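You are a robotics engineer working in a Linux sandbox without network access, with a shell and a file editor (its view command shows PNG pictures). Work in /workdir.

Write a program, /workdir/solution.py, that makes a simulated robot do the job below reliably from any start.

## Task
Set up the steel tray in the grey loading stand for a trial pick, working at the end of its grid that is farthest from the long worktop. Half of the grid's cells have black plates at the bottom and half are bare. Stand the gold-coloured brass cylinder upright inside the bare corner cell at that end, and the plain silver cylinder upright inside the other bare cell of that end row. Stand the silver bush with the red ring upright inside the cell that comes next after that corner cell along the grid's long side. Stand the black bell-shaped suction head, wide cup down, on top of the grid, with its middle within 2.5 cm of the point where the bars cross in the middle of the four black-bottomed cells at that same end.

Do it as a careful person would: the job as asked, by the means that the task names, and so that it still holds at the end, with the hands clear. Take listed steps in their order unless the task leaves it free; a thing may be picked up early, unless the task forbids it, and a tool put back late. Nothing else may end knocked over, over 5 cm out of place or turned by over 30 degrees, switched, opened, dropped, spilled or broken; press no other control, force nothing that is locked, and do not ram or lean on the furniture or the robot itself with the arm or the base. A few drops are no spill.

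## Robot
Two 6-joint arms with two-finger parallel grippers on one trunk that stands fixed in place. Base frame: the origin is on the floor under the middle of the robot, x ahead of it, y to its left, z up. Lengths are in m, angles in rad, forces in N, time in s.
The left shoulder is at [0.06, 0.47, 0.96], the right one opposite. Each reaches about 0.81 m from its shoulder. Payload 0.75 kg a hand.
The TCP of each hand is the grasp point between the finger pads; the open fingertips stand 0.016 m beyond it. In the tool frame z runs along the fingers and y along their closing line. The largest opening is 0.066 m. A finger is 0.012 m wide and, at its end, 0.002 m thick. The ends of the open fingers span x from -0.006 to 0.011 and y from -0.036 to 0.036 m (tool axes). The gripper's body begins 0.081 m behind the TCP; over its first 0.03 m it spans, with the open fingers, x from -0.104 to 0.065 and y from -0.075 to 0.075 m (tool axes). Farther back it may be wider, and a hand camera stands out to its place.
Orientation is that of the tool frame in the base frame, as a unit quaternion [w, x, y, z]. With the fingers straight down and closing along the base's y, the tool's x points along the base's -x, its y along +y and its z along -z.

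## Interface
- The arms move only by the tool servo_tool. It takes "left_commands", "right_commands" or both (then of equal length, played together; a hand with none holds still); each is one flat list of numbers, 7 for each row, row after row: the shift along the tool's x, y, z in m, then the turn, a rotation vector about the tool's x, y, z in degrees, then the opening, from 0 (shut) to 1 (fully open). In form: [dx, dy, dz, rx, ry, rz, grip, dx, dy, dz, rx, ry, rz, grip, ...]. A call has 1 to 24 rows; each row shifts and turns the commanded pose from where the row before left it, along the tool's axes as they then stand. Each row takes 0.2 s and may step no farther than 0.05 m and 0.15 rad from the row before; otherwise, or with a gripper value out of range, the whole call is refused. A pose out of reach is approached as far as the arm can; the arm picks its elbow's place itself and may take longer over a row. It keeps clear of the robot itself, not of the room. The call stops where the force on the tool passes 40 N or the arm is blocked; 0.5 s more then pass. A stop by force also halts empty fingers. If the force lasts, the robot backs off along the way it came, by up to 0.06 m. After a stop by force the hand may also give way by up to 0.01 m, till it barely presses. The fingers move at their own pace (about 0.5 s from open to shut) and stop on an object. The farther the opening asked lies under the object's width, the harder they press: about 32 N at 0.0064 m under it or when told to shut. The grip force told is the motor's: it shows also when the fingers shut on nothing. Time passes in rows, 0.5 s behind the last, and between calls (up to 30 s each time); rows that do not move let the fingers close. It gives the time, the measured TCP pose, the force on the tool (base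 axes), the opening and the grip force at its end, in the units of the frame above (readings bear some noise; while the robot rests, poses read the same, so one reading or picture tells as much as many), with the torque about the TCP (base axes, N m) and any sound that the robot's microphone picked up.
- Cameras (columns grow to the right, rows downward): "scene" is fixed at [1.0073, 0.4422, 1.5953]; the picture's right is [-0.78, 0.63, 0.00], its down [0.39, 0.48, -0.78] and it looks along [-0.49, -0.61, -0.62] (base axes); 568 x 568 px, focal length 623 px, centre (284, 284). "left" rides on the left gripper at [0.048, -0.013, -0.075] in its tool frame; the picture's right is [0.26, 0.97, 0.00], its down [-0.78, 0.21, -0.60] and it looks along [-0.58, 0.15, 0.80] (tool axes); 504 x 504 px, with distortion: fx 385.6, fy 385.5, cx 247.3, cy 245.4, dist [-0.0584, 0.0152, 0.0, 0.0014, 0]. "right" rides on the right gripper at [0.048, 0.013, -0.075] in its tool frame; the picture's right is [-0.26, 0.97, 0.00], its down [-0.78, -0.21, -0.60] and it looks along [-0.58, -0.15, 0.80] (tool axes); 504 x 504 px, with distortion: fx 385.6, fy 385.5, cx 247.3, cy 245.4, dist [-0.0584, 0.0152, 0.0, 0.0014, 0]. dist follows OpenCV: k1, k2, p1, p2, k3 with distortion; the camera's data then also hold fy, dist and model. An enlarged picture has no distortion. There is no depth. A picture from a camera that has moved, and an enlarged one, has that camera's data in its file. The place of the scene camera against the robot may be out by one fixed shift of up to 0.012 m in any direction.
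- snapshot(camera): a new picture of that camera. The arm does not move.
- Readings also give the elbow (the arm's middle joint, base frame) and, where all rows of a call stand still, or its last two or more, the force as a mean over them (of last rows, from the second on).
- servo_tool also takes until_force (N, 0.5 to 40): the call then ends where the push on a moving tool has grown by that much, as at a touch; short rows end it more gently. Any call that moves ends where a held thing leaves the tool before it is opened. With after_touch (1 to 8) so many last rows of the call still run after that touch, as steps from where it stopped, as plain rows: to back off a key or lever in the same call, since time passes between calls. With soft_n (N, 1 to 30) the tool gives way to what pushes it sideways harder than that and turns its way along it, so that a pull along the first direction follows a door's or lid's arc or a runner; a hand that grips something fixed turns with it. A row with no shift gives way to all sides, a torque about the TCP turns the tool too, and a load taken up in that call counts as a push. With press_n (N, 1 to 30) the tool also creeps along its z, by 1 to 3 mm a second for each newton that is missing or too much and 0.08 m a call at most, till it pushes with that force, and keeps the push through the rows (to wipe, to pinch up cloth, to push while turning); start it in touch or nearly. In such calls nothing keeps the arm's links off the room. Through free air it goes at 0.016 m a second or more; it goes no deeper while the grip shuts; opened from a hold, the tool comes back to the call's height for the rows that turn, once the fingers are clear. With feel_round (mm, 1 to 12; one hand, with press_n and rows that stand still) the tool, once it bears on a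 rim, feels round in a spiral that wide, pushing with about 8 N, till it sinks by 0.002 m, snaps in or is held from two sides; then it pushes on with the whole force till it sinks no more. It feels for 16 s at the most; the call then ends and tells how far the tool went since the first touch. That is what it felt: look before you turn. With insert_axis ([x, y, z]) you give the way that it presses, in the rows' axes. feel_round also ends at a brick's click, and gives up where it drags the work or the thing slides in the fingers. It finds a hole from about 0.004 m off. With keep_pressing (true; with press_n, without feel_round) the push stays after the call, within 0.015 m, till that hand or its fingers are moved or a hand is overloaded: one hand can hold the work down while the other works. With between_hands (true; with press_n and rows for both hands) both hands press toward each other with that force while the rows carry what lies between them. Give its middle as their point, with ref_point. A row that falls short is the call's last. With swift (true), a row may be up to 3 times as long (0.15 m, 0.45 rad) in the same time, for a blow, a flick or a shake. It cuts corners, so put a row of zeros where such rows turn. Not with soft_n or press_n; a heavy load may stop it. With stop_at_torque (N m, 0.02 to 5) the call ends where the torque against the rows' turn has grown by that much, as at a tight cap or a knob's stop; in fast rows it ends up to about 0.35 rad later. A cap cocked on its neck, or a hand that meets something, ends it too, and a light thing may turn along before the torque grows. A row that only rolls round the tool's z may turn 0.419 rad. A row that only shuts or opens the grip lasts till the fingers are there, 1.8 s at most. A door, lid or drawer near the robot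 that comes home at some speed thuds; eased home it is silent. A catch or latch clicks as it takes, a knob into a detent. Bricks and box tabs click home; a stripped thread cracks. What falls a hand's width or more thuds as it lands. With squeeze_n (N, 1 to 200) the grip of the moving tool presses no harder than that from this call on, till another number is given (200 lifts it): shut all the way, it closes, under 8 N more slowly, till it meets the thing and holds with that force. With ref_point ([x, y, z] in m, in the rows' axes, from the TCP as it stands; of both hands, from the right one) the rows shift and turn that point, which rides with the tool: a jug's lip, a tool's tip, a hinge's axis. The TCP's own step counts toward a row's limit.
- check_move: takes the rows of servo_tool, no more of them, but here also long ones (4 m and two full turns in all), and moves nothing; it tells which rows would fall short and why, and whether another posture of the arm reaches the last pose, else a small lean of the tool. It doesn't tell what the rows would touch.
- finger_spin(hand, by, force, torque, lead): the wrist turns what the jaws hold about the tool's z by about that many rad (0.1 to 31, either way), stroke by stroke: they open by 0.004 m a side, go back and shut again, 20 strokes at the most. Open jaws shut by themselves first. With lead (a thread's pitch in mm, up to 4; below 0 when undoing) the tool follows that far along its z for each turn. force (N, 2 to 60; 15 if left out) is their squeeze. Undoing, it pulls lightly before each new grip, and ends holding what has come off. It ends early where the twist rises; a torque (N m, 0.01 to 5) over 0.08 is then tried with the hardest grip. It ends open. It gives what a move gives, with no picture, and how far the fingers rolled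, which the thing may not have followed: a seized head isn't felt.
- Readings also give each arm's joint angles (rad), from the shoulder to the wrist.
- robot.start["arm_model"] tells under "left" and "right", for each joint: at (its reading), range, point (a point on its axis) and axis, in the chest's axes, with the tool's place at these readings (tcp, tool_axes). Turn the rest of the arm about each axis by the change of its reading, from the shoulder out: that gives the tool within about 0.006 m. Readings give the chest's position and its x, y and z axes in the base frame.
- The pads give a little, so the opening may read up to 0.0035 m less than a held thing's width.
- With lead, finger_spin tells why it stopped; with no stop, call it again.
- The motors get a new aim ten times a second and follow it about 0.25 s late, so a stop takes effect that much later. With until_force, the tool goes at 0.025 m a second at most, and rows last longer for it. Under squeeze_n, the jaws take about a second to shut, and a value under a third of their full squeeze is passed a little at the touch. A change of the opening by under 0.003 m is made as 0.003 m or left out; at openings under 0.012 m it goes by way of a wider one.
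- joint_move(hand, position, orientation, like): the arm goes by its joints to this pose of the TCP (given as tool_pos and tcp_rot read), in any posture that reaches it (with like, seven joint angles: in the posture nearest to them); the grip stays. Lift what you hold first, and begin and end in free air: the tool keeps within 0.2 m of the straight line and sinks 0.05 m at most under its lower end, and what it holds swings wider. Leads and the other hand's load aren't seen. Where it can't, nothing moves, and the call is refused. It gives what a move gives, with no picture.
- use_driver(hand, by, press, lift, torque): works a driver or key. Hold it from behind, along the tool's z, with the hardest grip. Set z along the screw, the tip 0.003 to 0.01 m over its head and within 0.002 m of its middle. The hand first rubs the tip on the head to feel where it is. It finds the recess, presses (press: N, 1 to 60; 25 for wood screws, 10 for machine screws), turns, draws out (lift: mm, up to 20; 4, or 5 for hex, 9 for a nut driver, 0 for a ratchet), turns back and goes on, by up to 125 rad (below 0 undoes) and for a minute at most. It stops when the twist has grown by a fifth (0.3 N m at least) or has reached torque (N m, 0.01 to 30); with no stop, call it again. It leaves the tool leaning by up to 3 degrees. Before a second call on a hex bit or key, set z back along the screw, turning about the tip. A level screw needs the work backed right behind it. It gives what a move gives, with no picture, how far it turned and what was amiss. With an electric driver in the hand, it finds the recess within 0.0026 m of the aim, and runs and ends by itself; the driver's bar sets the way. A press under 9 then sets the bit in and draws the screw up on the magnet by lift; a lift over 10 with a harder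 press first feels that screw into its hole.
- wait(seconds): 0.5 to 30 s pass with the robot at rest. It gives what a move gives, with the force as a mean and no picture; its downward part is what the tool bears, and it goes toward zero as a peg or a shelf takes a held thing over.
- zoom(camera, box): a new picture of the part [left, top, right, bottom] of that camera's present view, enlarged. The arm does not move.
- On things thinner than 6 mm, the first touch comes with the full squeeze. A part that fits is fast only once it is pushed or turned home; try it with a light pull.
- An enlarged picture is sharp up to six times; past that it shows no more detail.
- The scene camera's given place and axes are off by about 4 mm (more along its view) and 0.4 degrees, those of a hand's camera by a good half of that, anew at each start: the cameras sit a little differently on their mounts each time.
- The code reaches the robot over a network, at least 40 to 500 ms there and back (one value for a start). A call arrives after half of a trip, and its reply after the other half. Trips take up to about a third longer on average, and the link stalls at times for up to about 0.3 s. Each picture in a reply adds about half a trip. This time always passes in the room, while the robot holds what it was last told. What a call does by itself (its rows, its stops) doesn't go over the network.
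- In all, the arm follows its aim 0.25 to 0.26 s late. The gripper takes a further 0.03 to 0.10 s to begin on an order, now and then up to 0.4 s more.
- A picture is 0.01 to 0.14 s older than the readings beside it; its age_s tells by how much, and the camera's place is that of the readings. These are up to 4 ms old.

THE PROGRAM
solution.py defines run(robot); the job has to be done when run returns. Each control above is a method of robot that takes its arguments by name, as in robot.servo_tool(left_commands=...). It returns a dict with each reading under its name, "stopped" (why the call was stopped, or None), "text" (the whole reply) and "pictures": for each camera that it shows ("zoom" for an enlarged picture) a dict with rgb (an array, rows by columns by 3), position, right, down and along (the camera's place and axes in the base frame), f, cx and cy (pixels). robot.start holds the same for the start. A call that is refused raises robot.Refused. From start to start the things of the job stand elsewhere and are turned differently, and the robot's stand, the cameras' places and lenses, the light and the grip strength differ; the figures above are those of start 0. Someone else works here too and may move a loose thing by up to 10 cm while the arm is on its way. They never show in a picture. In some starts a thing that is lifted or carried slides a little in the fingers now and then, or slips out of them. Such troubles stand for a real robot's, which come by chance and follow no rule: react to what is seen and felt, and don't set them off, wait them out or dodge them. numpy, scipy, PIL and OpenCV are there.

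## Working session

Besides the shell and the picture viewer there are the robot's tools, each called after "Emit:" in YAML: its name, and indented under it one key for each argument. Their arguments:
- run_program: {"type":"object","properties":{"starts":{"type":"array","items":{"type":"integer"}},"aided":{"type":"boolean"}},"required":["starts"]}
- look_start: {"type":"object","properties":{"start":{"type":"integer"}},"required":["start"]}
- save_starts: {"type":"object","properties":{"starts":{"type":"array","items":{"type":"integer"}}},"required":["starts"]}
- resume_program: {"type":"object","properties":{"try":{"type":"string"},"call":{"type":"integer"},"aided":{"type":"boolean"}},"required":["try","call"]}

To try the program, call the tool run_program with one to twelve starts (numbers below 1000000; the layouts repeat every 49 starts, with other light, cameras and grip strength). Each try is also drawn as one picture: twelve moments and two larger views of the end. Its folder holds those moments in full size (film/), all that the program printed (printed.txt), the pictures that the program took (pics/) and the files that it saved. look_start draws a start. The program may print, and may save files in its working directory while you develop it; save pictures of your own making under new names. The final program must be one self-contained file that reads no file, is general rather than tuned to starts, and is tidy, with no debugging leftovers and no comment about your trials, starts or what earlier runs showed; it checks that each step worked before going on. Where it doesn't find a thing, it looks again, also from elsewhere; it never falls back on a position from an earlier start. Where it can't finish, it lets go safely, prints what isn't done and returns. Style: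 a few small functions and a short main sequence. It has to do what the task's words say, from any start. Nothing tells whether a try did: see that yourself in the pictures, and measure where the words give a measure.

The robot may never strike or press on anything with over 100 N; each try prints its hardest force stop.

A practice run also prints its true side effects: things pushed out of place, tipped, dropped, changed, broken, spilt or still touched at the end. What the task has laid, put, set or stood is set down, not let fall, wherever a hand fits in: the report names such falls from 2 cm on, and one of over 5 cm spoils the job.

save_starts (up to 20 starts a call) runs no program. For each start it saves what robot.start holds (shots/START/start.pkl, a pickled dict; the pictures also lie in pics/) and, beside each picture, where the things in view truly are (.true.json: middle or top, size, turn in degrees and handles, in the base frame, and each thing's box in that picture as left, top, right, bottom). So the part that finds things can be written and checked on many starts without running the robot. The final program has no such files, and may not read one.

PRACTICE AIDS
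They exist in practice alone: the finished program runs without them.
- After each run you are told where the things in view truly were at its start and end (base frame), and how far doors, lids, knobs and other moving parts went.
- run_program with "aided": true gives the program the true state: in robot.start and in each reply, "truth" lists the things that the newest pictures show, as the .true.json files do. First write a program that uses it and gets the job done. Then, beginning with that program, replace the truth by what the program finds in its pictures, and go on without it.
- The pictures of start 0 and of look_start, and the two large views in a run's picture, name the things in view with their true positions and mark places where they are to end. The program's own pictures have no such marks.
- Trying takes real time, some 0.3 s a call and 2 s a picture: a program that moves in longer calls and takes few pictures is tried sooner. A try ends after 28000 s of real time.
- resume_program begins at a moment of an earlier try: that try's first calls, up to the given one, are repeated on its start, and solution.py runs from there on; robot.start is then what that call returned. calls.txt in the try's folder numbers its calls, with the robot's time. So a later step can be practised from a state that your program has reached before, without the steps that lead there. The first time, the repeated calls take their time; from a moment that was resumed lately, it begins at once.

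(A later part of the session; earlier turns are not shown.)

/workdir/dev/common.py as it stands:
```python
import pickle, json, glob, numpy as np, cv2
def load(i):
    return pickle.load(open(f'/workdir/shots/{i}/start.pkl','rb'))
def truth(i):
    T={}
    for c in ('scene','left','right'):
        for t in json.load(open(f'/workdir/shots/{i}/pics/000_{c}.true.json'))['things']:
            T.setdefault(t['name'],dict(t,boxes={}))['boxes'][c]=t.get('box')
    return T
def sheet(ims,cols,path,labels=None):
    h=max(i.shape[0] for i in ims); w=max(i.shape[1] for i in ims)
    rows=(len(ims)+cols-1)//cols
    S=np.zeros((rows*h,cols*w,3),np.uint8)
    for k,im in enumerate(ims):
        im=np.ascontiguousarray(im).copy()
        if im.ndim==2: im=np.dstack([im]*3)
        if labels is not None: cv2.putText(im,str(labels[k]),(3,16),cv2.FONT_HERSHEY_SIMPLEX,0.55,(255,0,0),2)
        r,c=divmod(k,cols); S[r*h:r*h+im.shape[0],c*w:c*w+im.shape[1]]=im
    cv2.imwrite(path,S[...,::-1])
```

View /workdir/view/scene0.png

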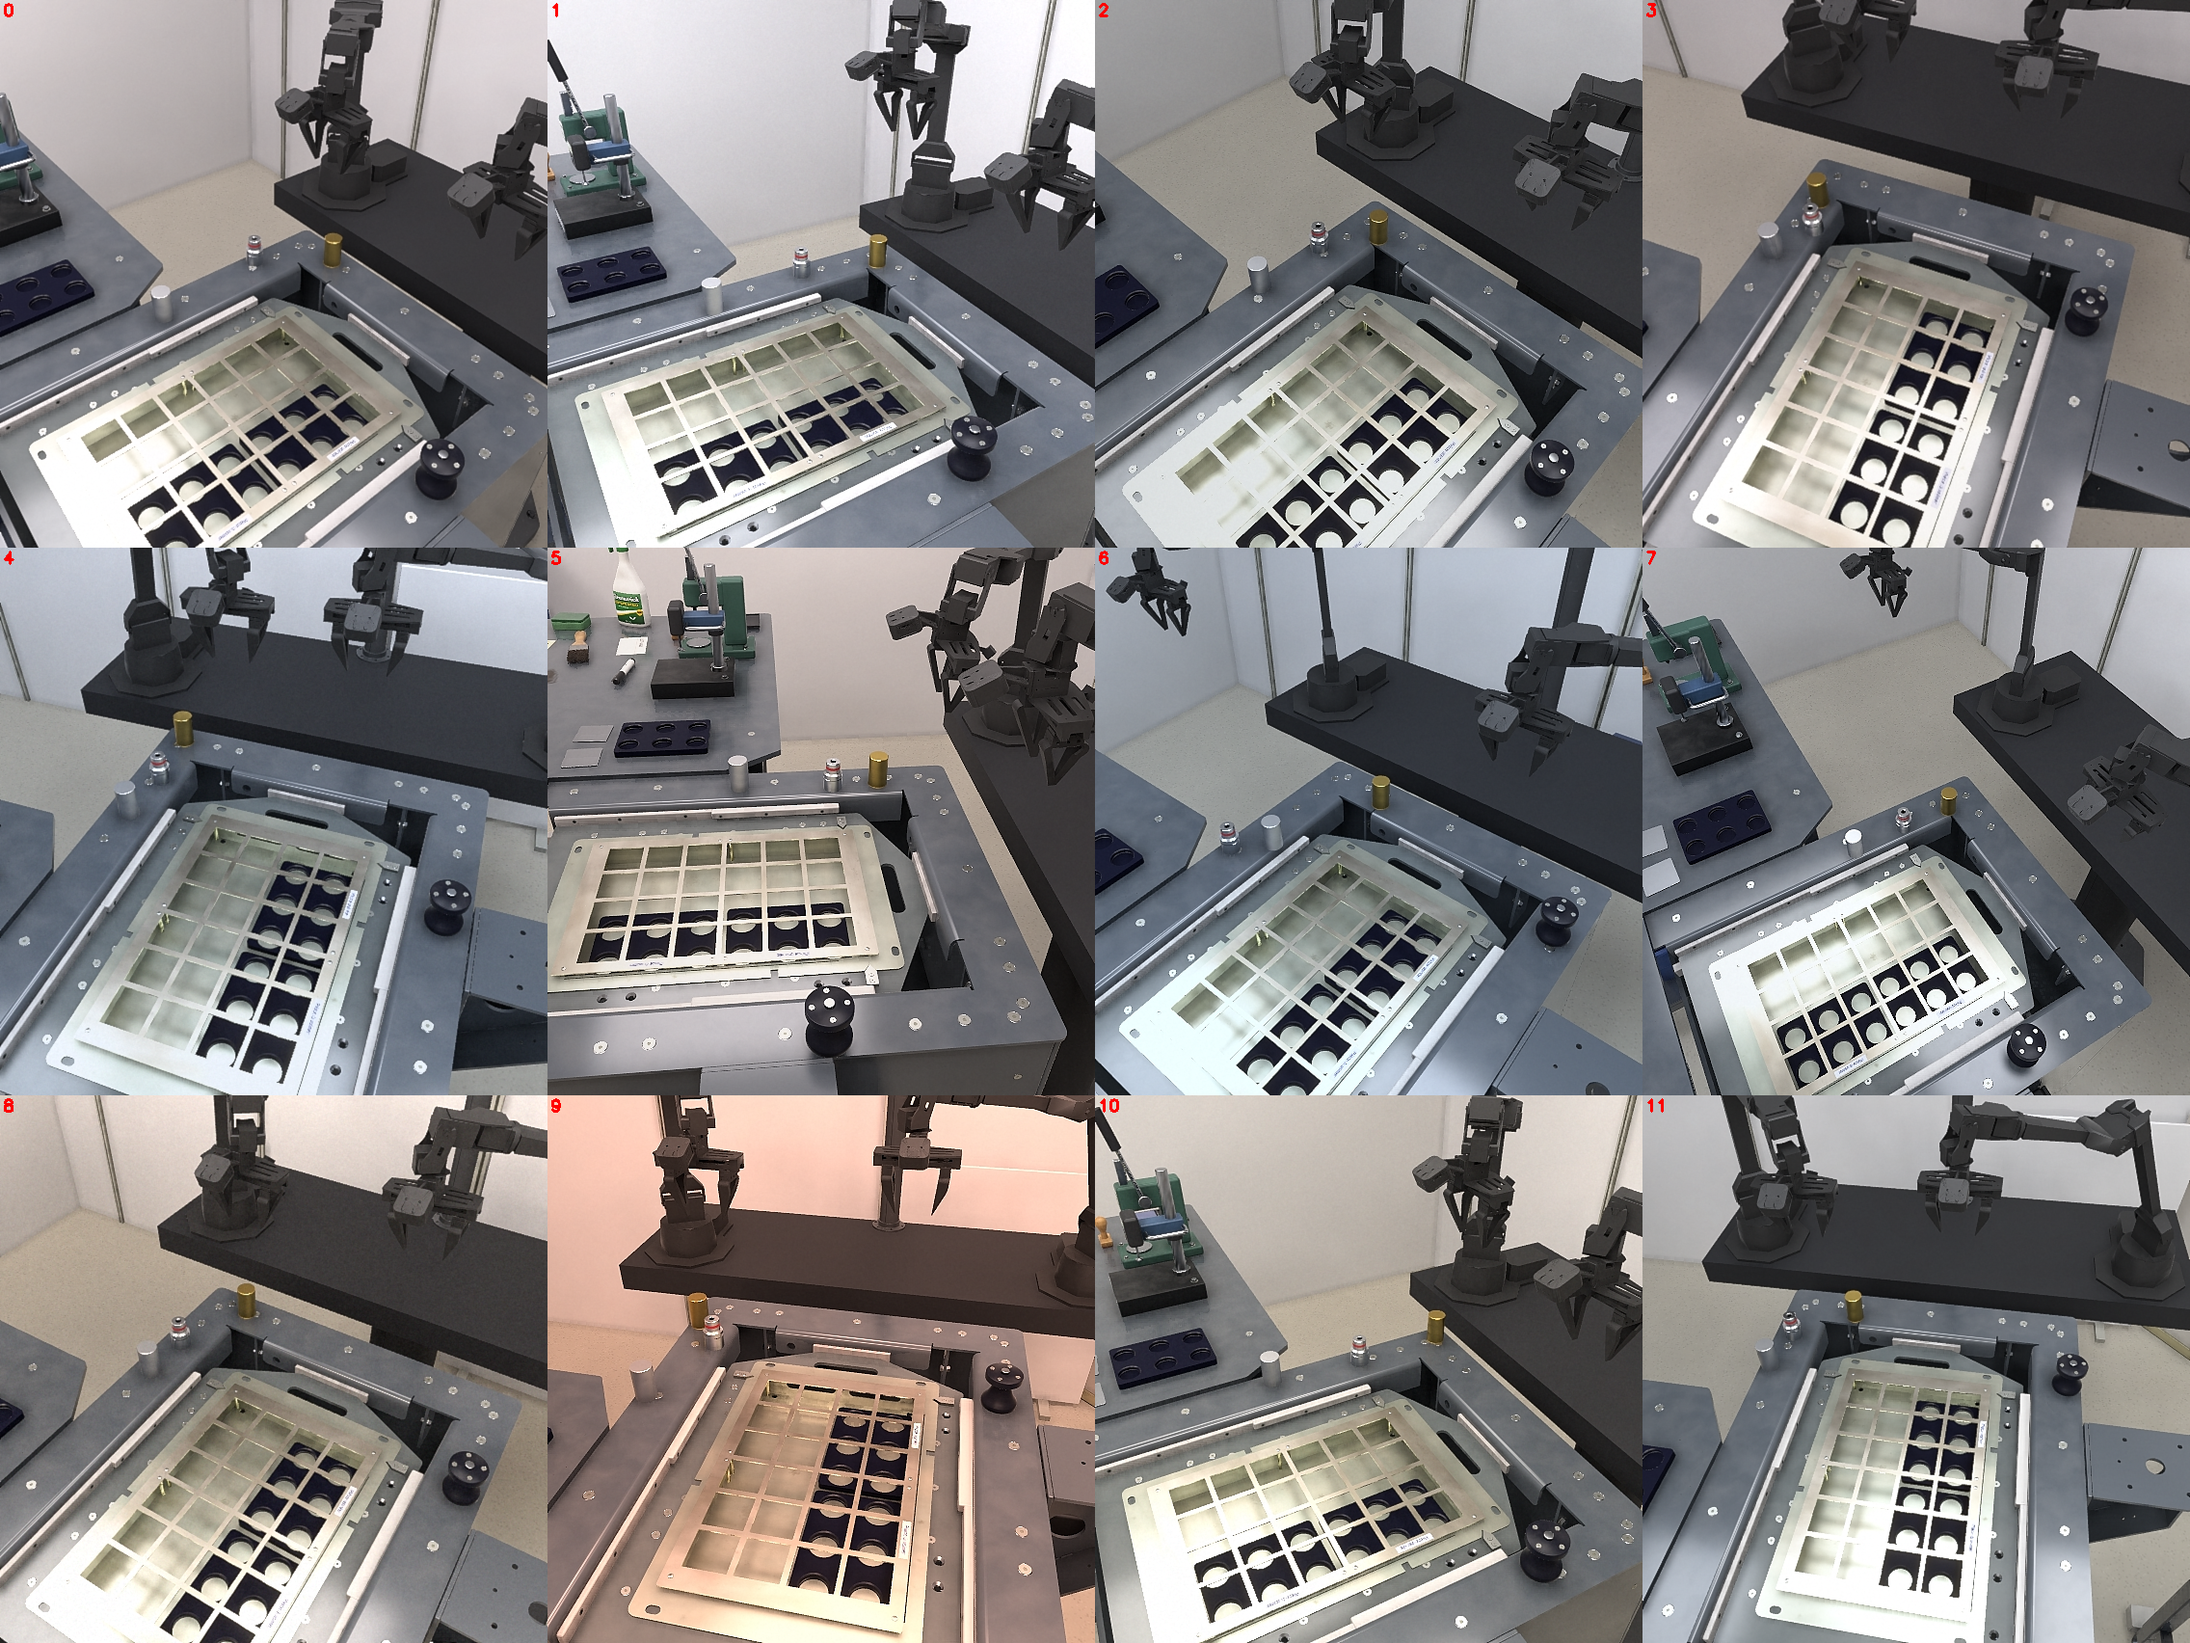

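View /workdir/view/scene12.png

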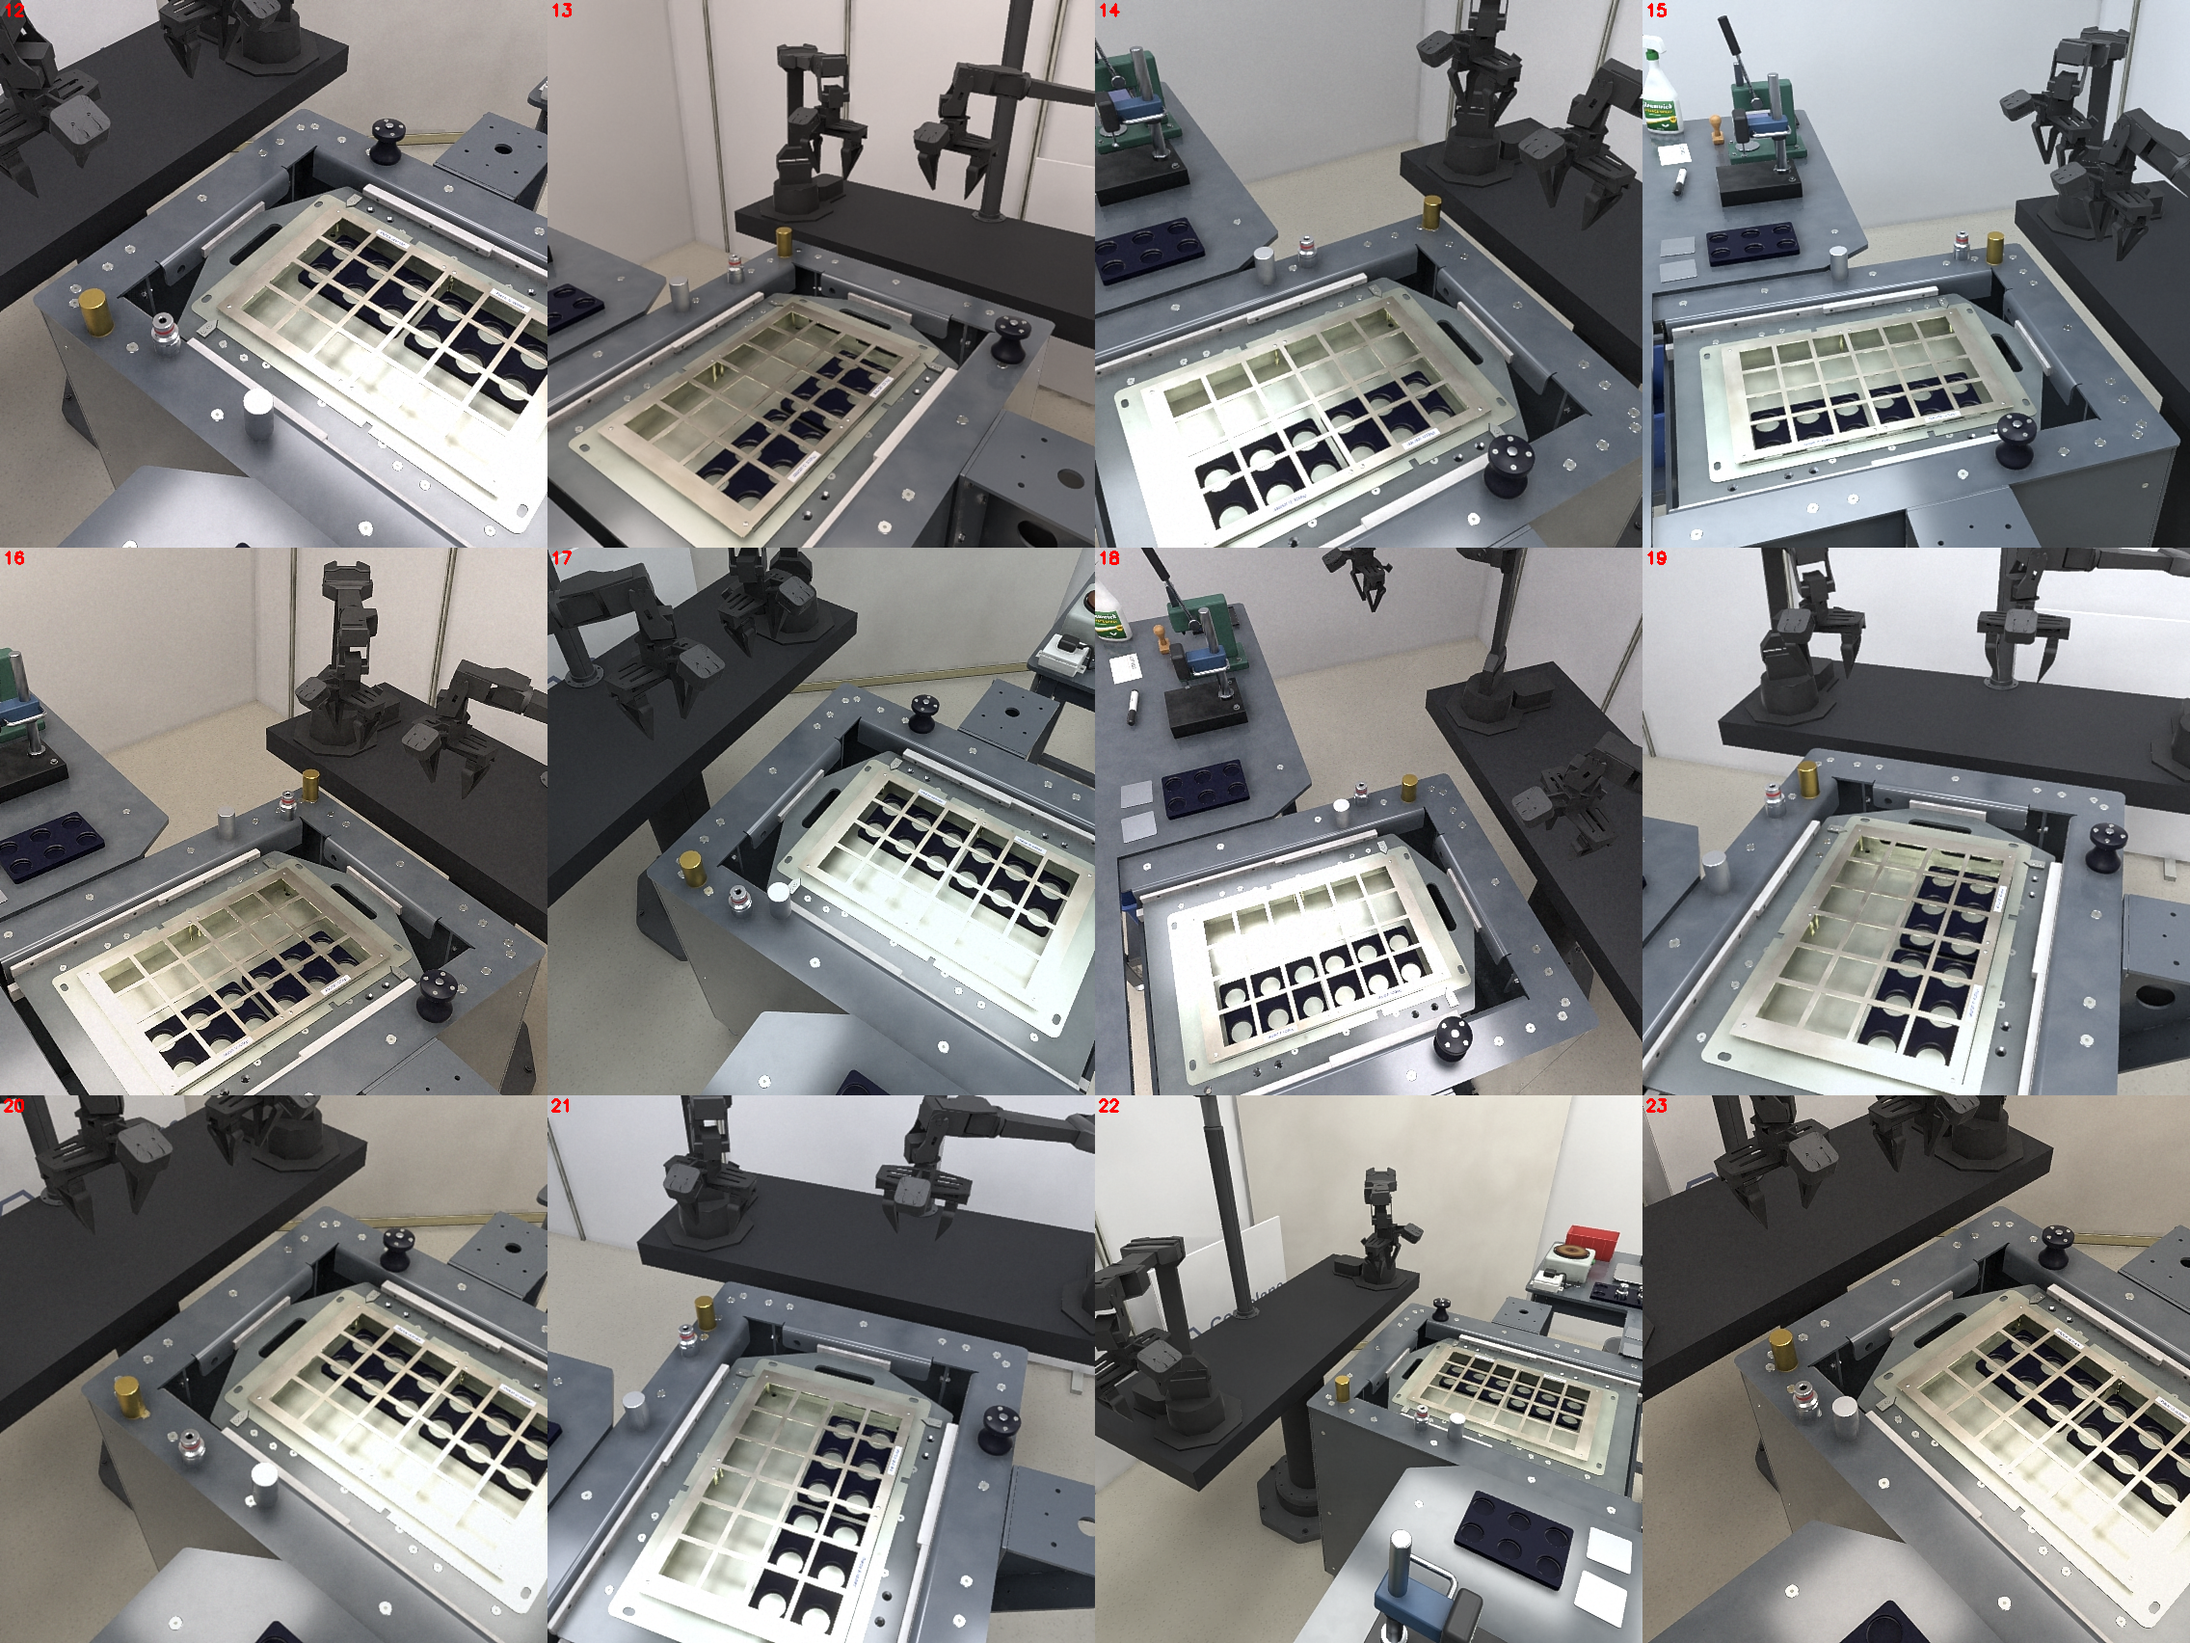

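```bash
cd /workdir/dev; python3 -c "
from common import *
for i in range(49):
    T=truth(i); s=load(i)
    p=s['pictures']
    print(i,np.round(p['scene']['position'],3),np.round(p['scene']['along'],2),round(p['scene']['f']),p['scene']['rgb'].shape[0], 'L',s['left_tool_pos'],'R',s['right_tool_pos'],round(p['left']['f']),round(p['right']['f']), s['chest position'])
for i in range(49):
    T=truth(i)
    for n in T:
        if 'open grid' in n and i<10: print(i,T[n])
"
```

```text
0 [1.007 0.442 1.595] [-0.49 -0.61 -0.62] 623 568 L [0.2819, 0.0682, 1.0703] R [0.3352, -0.2503, 1.0991] 386 386 [0.0001, -0.0, 0.9601]
1 [0.965 0.571 1.468] [-0.43 -0.75 -0.51] 611 568 L [0.2858, 0.047, 1.0696] R [0.3141, -0.2767, 1.1482] 386 386 [-0.0002, -0.0001, 0.96]
2 [0.977 0.352 1.716] [-0.48 -0.46 -0.74] 650 568 L [0.2835, 0.0638, 1.0703] R [0.3594, -0.2805, 1.1007] 386 386 [0.0, 0.0, 0.96]
3 [1.11  0.202 1.69 ] [-0.56 -0.22 -0.8 ] 622 568 L [0.2784, 0.0818, 1.0705] R [0.2978, -0.1917, 1.1169] 386 386 [0.0001, -0.0002, 0.9602]
4 [1.202 0.22  1.585] [-0.69 -0.23 -0.68] 636 568 L [0.2823, 0.0672, 1.0705] R [0.3146, -0.1626, 1.0719] 386 386 [-0.0, -0.0, 0.9599]
5 [0.611 0.788 1.521] [-0.07 -0.81 -0.59] 653 568 L [0.2676, 0.1116, 1.0948] R [0.3164, -0.1589, 1.0712] 386 386 [0.0002, 0.0, 0.9598]
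6 [1.094 0.462 1.667] [-0.58 -0.46 -0.67] 628 568 L [0.318, 0.1561, 1.0714] R [0.3169, -0.729, 1.0603] 386 386 [0.0, -0.0001, 0.9601]
7 [0.853 0.39  1.838] [-0.29 -0.52 -0.8 ] 561 568 L [0.2845, 0.0597, 1.0701] R [0.2909, -0.7524, 1.0625] 386 386 [-0.0001, 0.0, 0.9601]
8 [1.15  0.318 1.653] [-0.61 -0.37 -0.7 ] 642 568 L [0.2803, 0.077, 1.0701] R [0.3512, -0.227, 1.0723] 386 386 [0.0001, -0.0001, 0.9602]
9 [1.342 0.131 1.461] [-0.8  -0.16 -0.58] 610 568 L [0.2785, 0.0809, 1.071] R [0.3814, -0.2863, 1.072] 386 386 [0.0001, -0.0002, 0.96]
10 [0.895 0.589 1.559] [-0.36 -0.72 -0.6 ] 617 568 L [0.2774, 0.0864, 1.0704] R [0.3034, -0.1841, 1.1355] 386 386 [0.0, 0.0001, 0.96]
11 [1.166 0.115 1.659] [-0.66 -0.11 -0.74] 551 568 L [0.2867, 0.0477, 1.0704] R [0.34, -0.244, 1.0716] 386 386 [-0.0001, 0.0001, 0.96]
12 [ 0.932 -0.557  1.568] [-0.43  0.52 -0.74] 679 568 L [0.2852, 0.0534, 1.0694] R [0.3353, -0.2505, 1.072] 386 386 [-0.0001, -0.0001, 0.96]
13 [1.204 0.464 1.422] [-0.71 -0.52 -0.47] 568 568 L [0.2792, 0.0775, 1.0704] R [0.3133, -0.1656, 1.0716] 386 386 [0.0, 0.0001, 0.9602]
14 [0.919 0.557 1.581] [-0.37 -0.68 -0.64] 634 568 L [0.2868, 0.0428, 1.0693] R [0.2947, -0.1973, 1.1336] 386 386 [0.0001, 0.0001, 0.96]
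15 [0.889 0.933 1.686] [-0.24 -0.81 -0.53] 780 568 L [0.2902, 0.0116, 1.0698] R [0.2969, -0.193, 1.1243] 386 386 [-0.0001, -0.0002, 0.96]
16 [1.182 0.724 1.806] [-0.49 -0.63 -0.61] 780 568 L [0.2842, 0.0589, 1.0701] R [0.3134, -0.1656, 1.0708] 386 386 [-0.0001, -0.0, 0.9598]
17 [ 0.852 -0.557  1.659] [-0.34  0.5  -0.8 ] 569 568 L [0.2731, 0.0975, 1.0712] R [0.3077, -0.1747, 1.1012] 386 386 [-0.0001, 0.0001, 0.96]
18 [0.734 0.487 1.773] [-0.21 -0.58 -0.79] 533 568 L [0.2663, 0.1159, 1.071] R [0.3069, -0.7382, 1.0591] 386 386 [0.0, 0.0, 0.9602]
19 [1.287 0.201 1.51 ] [-0.77 -0.22 -0.6 ] 639 568 L [0.2743, 0.0948, 1.0705] R [0.3526, -0.2259, 1.0721] 386 386 [0.0001, 0.0, 0.9599]
20 [ 0.887 -0.547  1.623] [-0.41  0.48 -0.77] 629 568 L [0.2822, 0.0695, 1.0937] R [0.2975, -0.1923, 1.1364] 386 386 [-0.0001, -0.0, 0.9601]
21 [1.174 0.213 1.626] [-0.67 -0.24 -0.71] 613 568 L [0.2823, 0.0686, 1.0708] R [0.3735, -0.2631, 1.0714] 386 386 [0.0001, 0.0, 0.96]
22 [ 0.837 -0.999  1.608] [-0.4   0.71 -0.58] 475 568 L [0.276, 0.0887, 1.071] R [0.2265, -0.6802, 1.116] 386 386 [-0.0, 0.0001, 0.9601]
23 [ 0.961 -0.541  1.603] [-0.49  0.44 -0.76] 646 568 L [0.2831, 0.0658, 1.0702] R [0.2992, -0.1896, 1.0933] 386 386 [-0.0, -0.0002, 0.9601]
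24 [ 0.773 -0.641  1.6  ] [-0.29  0.59 -0.76] 552 568 L [0.286, 0.0512, 1.0692] R [0.3317, -0.255, 1.1115] 386 386 [0.0001, 0.0001, 0.96]
25 [0.931 0.602 1.576] [-0.38 -0.7  -0.6 ] 652 568 L [0.2797, 0.0786, 1.0711] R [0.3548, -0.2219, 1.0716] 386 386 [-0.0001, -0.0, 0.9599]
26 [1.003 0.606 1.47 ] [-0.49 -0.73 -0.47] 583 568 L [0.2768, 0.0878, 1.0706] R [0.3538, -0.2228, 1.0722] 386 386 [-0.0001, -0.0001, 0.96]
27 [1.004 0.558 1.546] [-0.49 -0.66 -0.57] 591 568 L [0.2875, 0.0424, 1.0693] R [0.343, -0.2399, 1.0724] 386 386 [-0.0001, -0.0, 0.9599]
28 [1.24  0.486 1.932] [-0.55 -0.4  -0.73] 780 568 L [0.2785, 0.0809, 1.0704] R [0.2868, -0.2075, 1.1462] 386 386 [0.0002, 0.0001, 0.9599]
29 [0.763 0.712 1.459] [-0.21 -0.83 -0.51] 627 568 L [0.2822, 0.0691, 1.0702] R [0.3536, -0.2232, 1.0714] 386 386 [0.0001, 0.0001, 0.9601]
30 [1.069 0.268 1.666] [-0.59 -0.34 -0.74] 610 568 L [0.2875, 0.0389, 1.0697] R [0.3413, -0.2417, 1.0719] 386 386 [0.0001, -0.0002, 0.96]
31 [0.997 0.354 1.631] [-0.5  -0.53 -0.69] 625 568 L [0.2872, 0.0429, 1.0916] R [0.3374, -0.2955, 1.1195] 386 386 [-0.0001, 0.0001, 0.96]
32 [1.196 1.174 2.002] [-0.37 -0.74 -0.56] 780 568 L [0.2818, 0.069, 1.0972] R [0.2883, -0.7543, 1.0621] 386 386 [0.0002, -0.0001, 0.96]
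33 [ 0.797 -0.489  1.724] [-0.35  0.41 -0.84] 568 568 L [0.2621, 0.1253, 1.0716] R [0.2665, -0.115, 1.0708] 386 386 [-0.0001, -0.0002, 0.9602]
34 [1.093 0.543 1.42 ] [-0.6  -0.66 -0.46] 567 568 L [0.2744, 0.0943, 1.0705] R [0.352, -0.2268, 1.0718] 386 386 [0.0001, -0.0, 0.96]
35 [ 0.752 -0.479  1.729] [-0.23  0.48 -0.84] 653 568 L [0.2757, 0.0911, 1.0706] R [0.3094, -0.1724, 1.1108] 386 386 [-0.0, -0.0, 0.96]
36 [0.922 0.534 1.628] [-0.36 -0.66 -0.66] 594 568 L [0.285, 0.0552, 1.0705] R [0.312, -0.1678, 1.1174] 386 386 [-0.0001, 0.0001, 0.9599]
37 [0.782 0.609 1.565] [-0.24 -0.74 -0.63] 622 568 L [0.2881, 0.0337, 1.0702] R [0.3459, -0.2358, 1.072] 386 386 [-0.0001, -0.0001, 0.96]
38 [1.005 0.56  1.581] [-0.47 -0.67 -0.58] 632 568 L [0.2835, 0.0623, 1.07] R [0.2896, -0.753, 1.0586] 386 386 [-0.0001, 0.0, 0.96]
39 [1.047 0.183 1.727] [-0.54 -0.17 -0.83] 616 568 L [0.2876, 0.0386, 1.0696] R [0.2939, -0.1981, 1.1424] 386 386 [0.0, 0.0, 0.9601]
40 [0.899 0.857 1.767] [-0.25 -0.75 -0.62] 780 568 L [0.2889, 0.0279, 1.07] R [0.3034, -0.2883, 1.131] 386 386 [0.0002, 0.0001, 0.9599]
41 [0.948 0.314 1.839] [-0.47 -0.4  -0.79] 632 568 L [0.2838, 0.0615, 1.0703] R [0.2778, -0.7619, 1.0618] 386 386 [0.0, -0.0001, 0.9601]
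42 [1.133 0.174 1.646] [-0.64 -0.24 -0.73] 604 568 L [0.2896, 0.0209, 1.0695] R [0.3897, -0.2643, 1.0713] 386 386 [-0.0, 0.0002, 0.9599]
43 [1.011 0.57  1.531] [-0.47 -0.69 -0.55] 640 568 L [0.2766, 0.0881, 1.0708] R [0.3101, -0.172, 1.0718] 386 386 [-0.0001, -0.0, 0.96]
44 [ 0.921 -0.76   1.838] [-0.34  0.56 -0.76] 780 568 L [0.2824, 0.066, 1.0701] R [0.2786, -0.7614, 1.0602] 386 386 [-0.0, 0.0002, 0.96]
45 [ 0.855 -0.575  1.607] [-0.38  0.52 -0.76] 591 568 L [0.2862, 0.0472, 1.07] R [0.308, -0.1737, 1.0715] 386 386 [-0.0001, 0.0002, 0.96]
46 [1.146 0.297 1.573] [-0.68 -0.35 -0.65] 608 568 L [0.2799, 0.076, 1.0702] R [0.3483, -0.2322, 1.072] 386 386 [-0.0001, 0.0002, 0.9601]
47 [1.219 0.465 2.049] [-0.53 -0.4  -0.75] 780 568 L [0.2761, 0.0891, 1.0706] R [0.2866, -0.7556, 1.0595] 386 386 [0.0002, -0.0, 0.9599]
48 [1.519 0.302 1.74 ] [-0.75 -0.24 -0.62] 780 568 L [0.2869, 0.046, 1.0703] R [0.2958, -0.1946, 1.1178] 386 386 [-0.0001, 0.0002, 0.9599]
1 {'name': 'second outer open grid cell', 'top': [0.599, -0.148, 0.795], 'size': [0.057, 0.057], 'yaw': 90.0, 'boxes': {'scene': None, 'left': None, 'right': None}}
1 {'name': 'first inner open grid cell', 'top': [0.532, -0.083, 0.795], 'size': [0.057, 0.057], 'yaw': 90.0, 'boxes': {'scene': None, 'left': None, 'right': None}}
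1 {'name': 'first outer open grid cell', 'top': [0.532, -0.148, 0.795], 'size': [0.057, 0.057], 'yaw': 90.0, 'boxes': {'scene': None, 'left': None, 'right': None}}
2 {'name': 'second outer open grid cell', 'top': [0.599, -0.098, 0.795], 'size': [0.057, 0.057], 'yaw': 90.0, 'boxes': {'scene': None, 'left': None, 'right': None}}
2 {'name': 'first inner open grid cell', 'top': [0.532, -0.033, 0.795], 'size': [0.057, 0.057], 'yaw': 90.0, 'boxes': {'scene': None, 'left': None, 'right': None}}
2 {'name': 'first outer open grid cell', 'top': [0.532, -0.098, 0.795], 'size': [0.057, 0.057], 'yaw': 90.0, 'boxes': {'scene': None, 'left': None, 'right': None}}
3 {'name': 'second outer open grid cell', 'top': [0.649, -0.098, 0.795], 'size': [0.057, 0.057], 'yaw': 90.0, 'boxes': {'scene': None, 'left': None, 'right': None}}
3 {'name': 'first inner open grid cell', 'top': [0.582, -0.033, 0.795], 'size': [0.057, 0.057], 'yaw': 90.0, 'boxes': {'scene': None, 'left': None, 'right': None}}
3 {'name': 'first outer open grid cell', 'top': [0.582, -0.098, 0.795], 'size': [0.057, 0.057], 'yaw': 90.0, 'boxes': {'scene': None, 'left': None, 'right': None}}
4 {'name': 'second outer open grid cell', 'top': [0.599, -0.098, 0.795], 'size': [0.057, 0.057], 'yaw': 90.0, 'boxes': {'scene': None, 'left': None, 'right': None}}
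5 {'name': 'second outer open grid cell', 'top': [0.599, -0.048, 0.795], 'size': [0.057, 0.057], 'yaw': 90.0, 'boxes': {'scene': None, 'left': None, 'right': None}}
5 {'name': 'first inner open grid cell', 'top': [0.532, 0.017, 0.795], 'size': [0.057, 0.057], 'yaw': 90.0, 'boxes': {'scene': None, 'left': None, 'right': None}}
5 {'name': 'first outer open grid cell', 'top': [0.532, -0.048, 0.795], 'size': [0.057, 0.057], 'yaw': 90.0, 'boxes': {'scene': None, 'left': None, 'right': None}}
6 {'name': 'second outer open grid cell', 'top': [0.599, -0.048, 0.795], 'size': [0.057, 0.057], 'yaw': 90.0, 'boxes': {'scene': None, 'left': None, 'right': None}}
6 {'name': 'first inner open grid cell', 'top': [0.532, 0.017, 0.795], 'size': [0.057, 0.057], 'yaw': 90.0, 'boxes': {'scene': None, 'left': None, 'right': None}}
7 {'name': 'second outer open grid cell', 'top': [0.649, -0.098, 0.795], 'size': [0.057, 0.057], 'yaw': 90.0, 'boxes': {'scene': None, 'left': None, 'right': None}}
7 {'name': 'first inner open grid cell', 'top': [0.582, -0.033, 0.795], 'size': [0.057, 0.057], 'yaw': 90.0, 'boxes': {'scene': None, 'left': None, 'right': None}}
7 {'name': 'first outer open grid cell', 'top': [0.582, -0.098, 0.795], 'size': [0.057, 0.057], 'yaw': 90.0, 'boxes': {'scene': None, 'left': None, 'right': None}}
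8 {'name': 'second outer open grid cell', 'top': [0.649, -0.098, 0.795], 'size': [0.057, 0.057], 'yaw': 90.0, 'boxes': {'scene': None, 'left': None, 'right': None}}
9 {'name': 'second outer open grid cell', 'top': [0.649, -0.098, 0.795], 'size': [0.057, 0.057], 'yaw': 90.0, 'boxes': {'scene': None, 'left': None, 'right': None}}
9 {'name': 'first inner open grid cell', 'top': [0.582, -0.033, 0.795], 'size': [0.057, 0.057], 'yaw': 90.0, 'boxes': {'scene': None, 'left': None, 'right': None}}
9 {'name': 'first outer open grid cell', 'top': [0.582, -0.098, 0.795], 'size': [0.057, 0.057], 'yaw': 90.0, 'boxes': {'scene': None, 'left': None, 'right': None}}
```

```bash
cd /workdir; cat > solution.py <<'E'
import numpy as np, pickle
from scipy.spatial.transform import Rotation as Rot

def pose(r,h):
    q=r[h+'_tcp_rot']; return np.array(r[h+'_tool_pos']), Rot.from_quat([q[1],q[2],q[3],q[0]]).as_matrix()
def lean(az,tilt):
    return Rot.from_euler('z',az).as_matrix()@Rot.from_euler('y',np.pi-tilt).as_matrix()
def rows(p0,R0,p1,R1,g):
    w=Rot.from_matrix(R0.T@R1).as_rotvec()
    n=int(max(1,np.ceil(np.linalg.norm(p1-p0)/0.03),np.ceil(np.linalg.norm(w)/0.12)))
    out=[];R=R0
    for i in range(n):
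        out+=[*(R.T@(p1-p0)/n),*np.degrees(w/n),g]
        R=R@Rot.from_rotvec(w/n).as_matrix()
    return [float(x) for x in out]
def proj(c,P):
    d=np.asarray(P)-c['position']; z=d@c['along']
    return np.array([c['cx']+c['f']*(d@c['right'])/z,c['cy']+c['f']*(d@c['down'])/z])
def run(robot):
    s=robot.start
    T={t['name']:t for t in s['truth']} if isinstance(s['truth'],list) else s['truth']
    print(s['truth'])
    sc=s['pictures']['scene']
    for n in ('brass blank','aluminium blank','red-ringed short bush','suction head'):
        u=proj(sc,T[n]['centre'])
        r=robot.zoom(camera='scene',box=[int(u[0]-47),int(u[1]-47),int(u[0]+47),int(u[1]+47)])
    print(r['text'], {k:v for k,v in r['pictures']['zoom'].items() if k!='rgb'}, r['pictures']['zoom']['rgb'].shape)
    cmd={h:pose(s,h) for h in ('left','right')}
    SH={'left':np.array([0.06,0.47,0.96]),'right':np.array([0.06,-0.47,0.96])}
    def go(h,p,R,g=1):
        p=np.array(p,float)
        r=robot.servo_tool(**{h+'_commands':rows(*cmd[h],p,R,g)})
        cmd[h]=(p,R)
        pm,Rm=pose(r,h)
        print(h,'t',r['time'],'cmd',p.round(4),'err',((pm-p)*1000).round(1),np.degrees(Rot.from_matrix(Rm@R.T).as_rotvec()).round(1),r[h+'_contact_force'],r['stopped'],list(r['pictures']))
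        return r
    def az(h,p): return np.arctan2(p[1]-SH[h][1],p[0]-SH[h][0])
    g=np.array(T['steel cell grid']['centre'])
    tilt=np.radians(35)
    for n in ('red-ringed short bush','aluminium blank'):
        c=np.array(T[n]['centre']); R=lean(az('right',c),tilt)
        top=c+[0,0,0.022]
        r=go('right',top-R[:,2]*0.08+[0,0,0.04],R)
        if n.startswith('red'): print(r['text'])
        r=go('right',top-R[:,2]*0.06,R)
        r=go('right',top-R[:,2]*0.06,R)
        r=go('right',top,R)
        r=go('right',top-R[:,2]*0.08+[0,0,0.04],R)
    c=g+[-0.166,-0.096,0]; R=lean(az('right',c),tilt)
    go('right',[c[0]-0.08,c[1]-0.06,1.0],R)
    go('right',[c[0],c[1],0.93],R)
    go('right',[c[0]-0.08,c[1]-0.06,1.0],lean(az('right',c),0))
    go('right',[0.35,-0.35,1.05],lean(0,0))
    c=np.array(T['suction head']['centre']); R=lean(az('left',c),tilt)
    go('left',c-R[:,2]*0.1+[0,0,0.07],R)
    go('left',c-R[:,2]*0.1,R)
    go('left',c-R[:,2]*0.06,R)
    go('left',c-R[:,2]*0.1+[0,0,0.07],R)
    print(robot.check_move(left_commands=[0,0,0.3,0,0,0,1])['text'])
E
```

```text
(no output)
```

Emit:
run_program:
  starts: [0]
  aided: true

```text
start 0: the program ran to its end; ended at 31 s after 23 calls; force stops 0; side effects: none; picture: runs/004_start0/film.png
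truly, at the start (base frame, m): red-ringed short bush middle [0.434, -0.343, 0.889], turned 173.0 degrees; aluminium blank middle [0.663, -0.313, 0.89], turned 127.0 degrees; brass blank middle [0.313, -0.244, 0.89], turned -85.0 degrees; suction head middle [0.544, 0.213, 0.89], turned 63.0 degrees; steel cell grid middle [0.698, -0.052, 0.817], turned 90.0 degrees; vent button middle [0.544, 0.213, 0.922], slid to -0.0 (shut 0.0, open 0.003); black nest plate middle [0.599, 0.013, 0.8], turned 90.0 degrees
truly, at the end (base frame, m): red-ringed short bush middle [0.434, -0.343, 0.889], turned 173.0 degrees; aluminium blank middle [0.663, -0.313, 0.89], turned 127.0 degrees; brass blank middle [0.313, -0.244, 0.89], turned -85.0 degrees; suction head middle [0.544, 0.213, 0.89], turned 63.0 degrees; steel cell grid middle [0.698, -0.052, 0.817], turned 90.0 degrees; vent button middle [0.544, 0.213, 0.922], slid to -0.0 (shut 0.0, open 0.003); black nest plate middle [0.599, 0.013, 0.8], turned 90.0 degrees; steel parts tray middle [0.699, -0.051, 0.812], turned 90.0 degrees; sliding carrier plate middle [0.72, -0.056, 0.826], slid to 0.0 (shut 0.0, open 0.24); black nest plate middle [0.796, 0.013, 0.8], turned 90.0 degrees
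truly, parts that move: vent button slides from 0 (shut) to 3 (open) mm: -0 at the start, -0 to -0 on the way, -0 at the end; sliding carrier plate slides from 0 (shut) to 240 (open) mm: 0 at the start, 0 to 0 on the way, 0 at the end
_contact_force: [-4.1, 9.1, -6.5]
left_wrist_torque: [-0.28, -0.2, 0.02]
left_gripper_width: 0.066
left_grip_force: 0.0
left_joint angles: [1.066, 0.379, 0.0, 1.012, -0.002, 1.765, 1.065]
left_elbow: [0.1402, 0.3251, 1.2171]
right_tool_pos: [0.3914, -0.3554, 1.0135]
right_tcp_rot: [0.288, -0.155, 0.944, 0.049]
right_contact_force: [12.6, 5.2, 2.6]
right_wrist_torque: [-0.13, 0.2, 0.05]
right_gripper_width: 0.066
right_grip_force: 0.0
right_joint angles: [0.333, -0.358, 0.0, 2.208, -0.002, 0.702, 0.009]
right_elbow: [0.0138, -0.486, 1.2619]
right joints allow a turn about the tool's z of: [2.967, -2.967]
chest position: [0.0001, -0.0, 0.9601]
chest axes: [[1.0, 0.0, 0.0], [0.0, 1.0, 0.0], [0.0, 0.0, 1.0]]
right t 4.3 cmd [ 0.4014 -0.3541  0.9601] err [0.2 2.1 7.2] [ 0.6 -0.6 -0. ] [0.5, 1.0, 7.1] None []
right t 5.3 cmd [ 0.4014 -0.3541  0.9601] err [0.2 1.7 5.9] [ 0.5 -0.6 -0. ] [0.2, 0.5, 5.9] None []
right t 6.6 cmd [ 0.434 -0.343  0.911] err [-4.7  1.3  0.8] [0.3 0.2 0.2] [-12.9, -2.9, 1.2] None []
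right t 8.1 cmd [ 0.3906 -0.3578  1.0165] err [ -1.7  -0.  -10.3] [0.  1.4 0. ] [0.7, 1.0, -10.4] None []
right t 10.5 cmd [ 0.6186 -0.3246  1.0175] err [-4.9  1.   0.5] [0.4 0.2 0.2] [-19.4, -3.5, -5.0] None []
right t 11.6 cmd [ 0.6297 -0.3217  0.9611] err [-1.1  1.7  7.5] [ 0.6 -0.4  0.1] [3.4, 0.7, 7.0] None []
right t 12.5 cmd [ 0.6297 -0.3217  0.9611] err [-1.   1.7  6.4] [ 0.6 -0.4  0.1] [4.0, 1.4, 6.9] None []
right t 13.7 cmd [ 0.663 -0.313  0.912] err [-5.3  1.1 -0.2] [0.4 0.6 0. ] [-21.2, -4.9, -0.6] None []
right t 15.2 cmd [ 0.6186 -0.3246  1.0175] err [  2.9   2.6 -17.9] [0.1 1.4 0.1] [21.8, 6.2, 0.9] None []
right t 17.3 cmd [ 0.452 -0.208  1.   ] err [  3.1  -1.4 -10.9] [-0.7  1.3 -0.3] [15.4, 9.9, 2.1] None []
right t 19.0 cmd [ 0.532 -0.148  0.93 ] err [-3.1 -3.3  0.5] [-0.2  0.4 -0. ] [-14.3, -10.9, 0.0] None []
right t 21.0 cmd [ 0.452 -0.208  1.   ] err [ -1.1   2.  -10.7] [-0.4  1.1 -0.2] [-8.2, -4.9, -7.3] None []
right t 23.1 cmd [ 0.35 -0.35  1.05] err [ 2.5  3.7 -4.3] [0.3 0.5 0.3] [14.2, 7.6, 3.2] None []
left t 26.2 cmd [0.4933 0.2399 1.0419] err [-0.  -0.3 -6.4] [0.  1.4 0.1] [13.8, -7.1, 3.6] None []
left t 27.5 cmd [0.4933 0.2399 0.9719] err [-0.2  0.9  8.5] [-0.7 -0.2  0.3] [2.1, -0.5, 7.0] None []
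left t 28.6 cmd [0.5136 0.2291 0.9391] err [-4.6  2.1  2.5] [-0.3  0.5  0.3] [-12.0, 7.7, -0.1] None []
left t 30.2 cmd [0.4933 0.2399 1.0419] err [ -0.3  -0.4 -16.4] [ 0.3  1.8 -0.1] [-0.6, -0.7, -9.0] None []
every row is in reach
```

```bash
cd /workdir; ls runs/004_start0 runs/004_start0/pics runs/004_start0/film; head -c 3500 runs/004_start0/printed.txt | tail -c 2000; cat runs/004_start0/calls.txt | cut -c1-150 | head -8; cd dev; python3 -c "
from common import *
fs=sorted(glob.glob('../runs/004_start0/pics/*zoom*.png'))
sheet([cv2.imread(f)[...,::-1] for f in fs],4,'../view/a.png')"
```

```text
runs/004_start0:
calls.txt
film
film.png
pics
printed.txt
solution.py

runs/004_start0/film:
00_0s.png
01_5s.png
02_5s.png
03_10s.png
04_10s.png
05_17s.png
06_17s.png
07_23s.png
08_23s.png
09_29s.png
10_29s.png
11_31s.png

runs/004_start0/pics:
000_left.json
000_left.png
000_right.json
000_right.png
000_scene.json
000_scene.png
001_zoom.json
001_zoom.png
002_zoom.json
002_zoom.png
003_zoom.json
003_zoom.png
004_zoom.json
004_zoom.png
8]
left_tcp_rot: [-0.002, 0.0, 1.0, 0.006]
left_contact_force: [-4.1, 9.1, -6.5]
left_wrist_torque: [-0.28, -0.2, 0.02]
left_gripper_width: 0.066
left_grip_force: 0.0
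left_joint angles: [1.066, 0.379, 0.0, 1.012, -0.002, 1.765, 1.065]
left_elbow: [0.1402, 0.3251, 1.2171]
right_tool_pos: [0.3914, -0.3554, 1.0135]
right_tcp_rot: [0.288, -0.155, 0.944, 0.049]
right_contact_force: [12.6, 5.2, 2.6]
right_wrist_torque: [-0.13, 0.2, 0.05]
right_gripper_width: 0.066
right_grip_force: 0.0
right_joint angles: [0.333, -0.358, 0.0, 2.208, -0.002, 0.702, 0.009]
right_elbow: [0.0138, -0.486, 1.2619]
right joints allow a turn about the tool's z of: [2.967, -2.967]
chest position: [0.0001, -0.0, 0.9601]
chest axes: [[1.0, 0.0, 0.0], [0.0, 1.0, 0.0], [0.0, 0.0, 1.0]]
right t 4.3 cmd [ 0.4014 -0.3541  0.9601] err [0.2 2.1 7.2] [ 0.6 -0.6 -0. ] [0.5, 1.0, 7.1] None []
right t 5.3 cmd [ 0.4014 -0.3541  0.9601] err [0.2 1.7 5.9] [ 0.5 -0.6 -0. ] [0.2, 0.5, 5.9] None []
right t 6.6 cmd [ 0.434 -0.343  0.911] err [-4.7  1.3  0.8] [0.3 0.2 0.2] [-12.9, -2.9, 1.2] None []
right t 8.1 cmd [ 0.3906 -0.3578  1.0165] err [ -1.7  -0.  -10.3] [0.  1.4 0. ] [0.7, 1.0, -10.4] None []
right t 10.5 cmd [ 0.6186 -0.3246  1.0175] err [-4.9  1.   0.5] [0.4 0.2 0.2] [-19.4, -3.5, -5.0] None []
right t 11.6 cmd [ 0.6297 -0.3217  0.9611] err [-1.1  1.7  7.5] [ 0.6 -0.4  0.1] [3.4, 0.7, 7.0] None []
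right t 12.5 cmd [ 0.6297 -0.3217  0.9611] err [-1.   1.7  6.4] [ 0.6 -0.4  0.1] [4.0, 1.4, 6.9] None []
right t 13.7 cmd [ 0.663 -0.313  0.912] err [-5.3  1.1 -0.2] [0.4 0.6 0. ] [-21.2, -4.9, -0.6] None []
right t 15.2 cmd [ 0.6186 -0.3246  1.0175] err [  2.9   2.6 -17.9] [0.1 1.4 0.1] [21.8, 6.2, 0.9] None []
right t 17.3 cmd [ 0.452 -0.208  1.   ] err [  3.1  -1.4 -10.9] [-0.7  1.3 -0.3] [15.4, 9.9, 2.1] None []
right t 19.0 cmd [ 0.532 -0.148  0.93 ] err [-3.1 -3.3  0.5] [-0.2  0.4 -0. ] [-14.3, -10.9, 0.0] None []
right t 21.0 cmd [ 0.452 -0.208  1.   ] err [ -1.1   2.  -10.7] [-0.4  1.1 -0.2] [-8.2, -4.9,1 0.1 s zoom
2 0.5 s zoom
3 0.8 s zoom
4 1.1 s zoom
5 3.2 s servo_tool
6 4.3 s servo_tool
7 5.3 s servo_tool
8 6.6 s servo_tool
```

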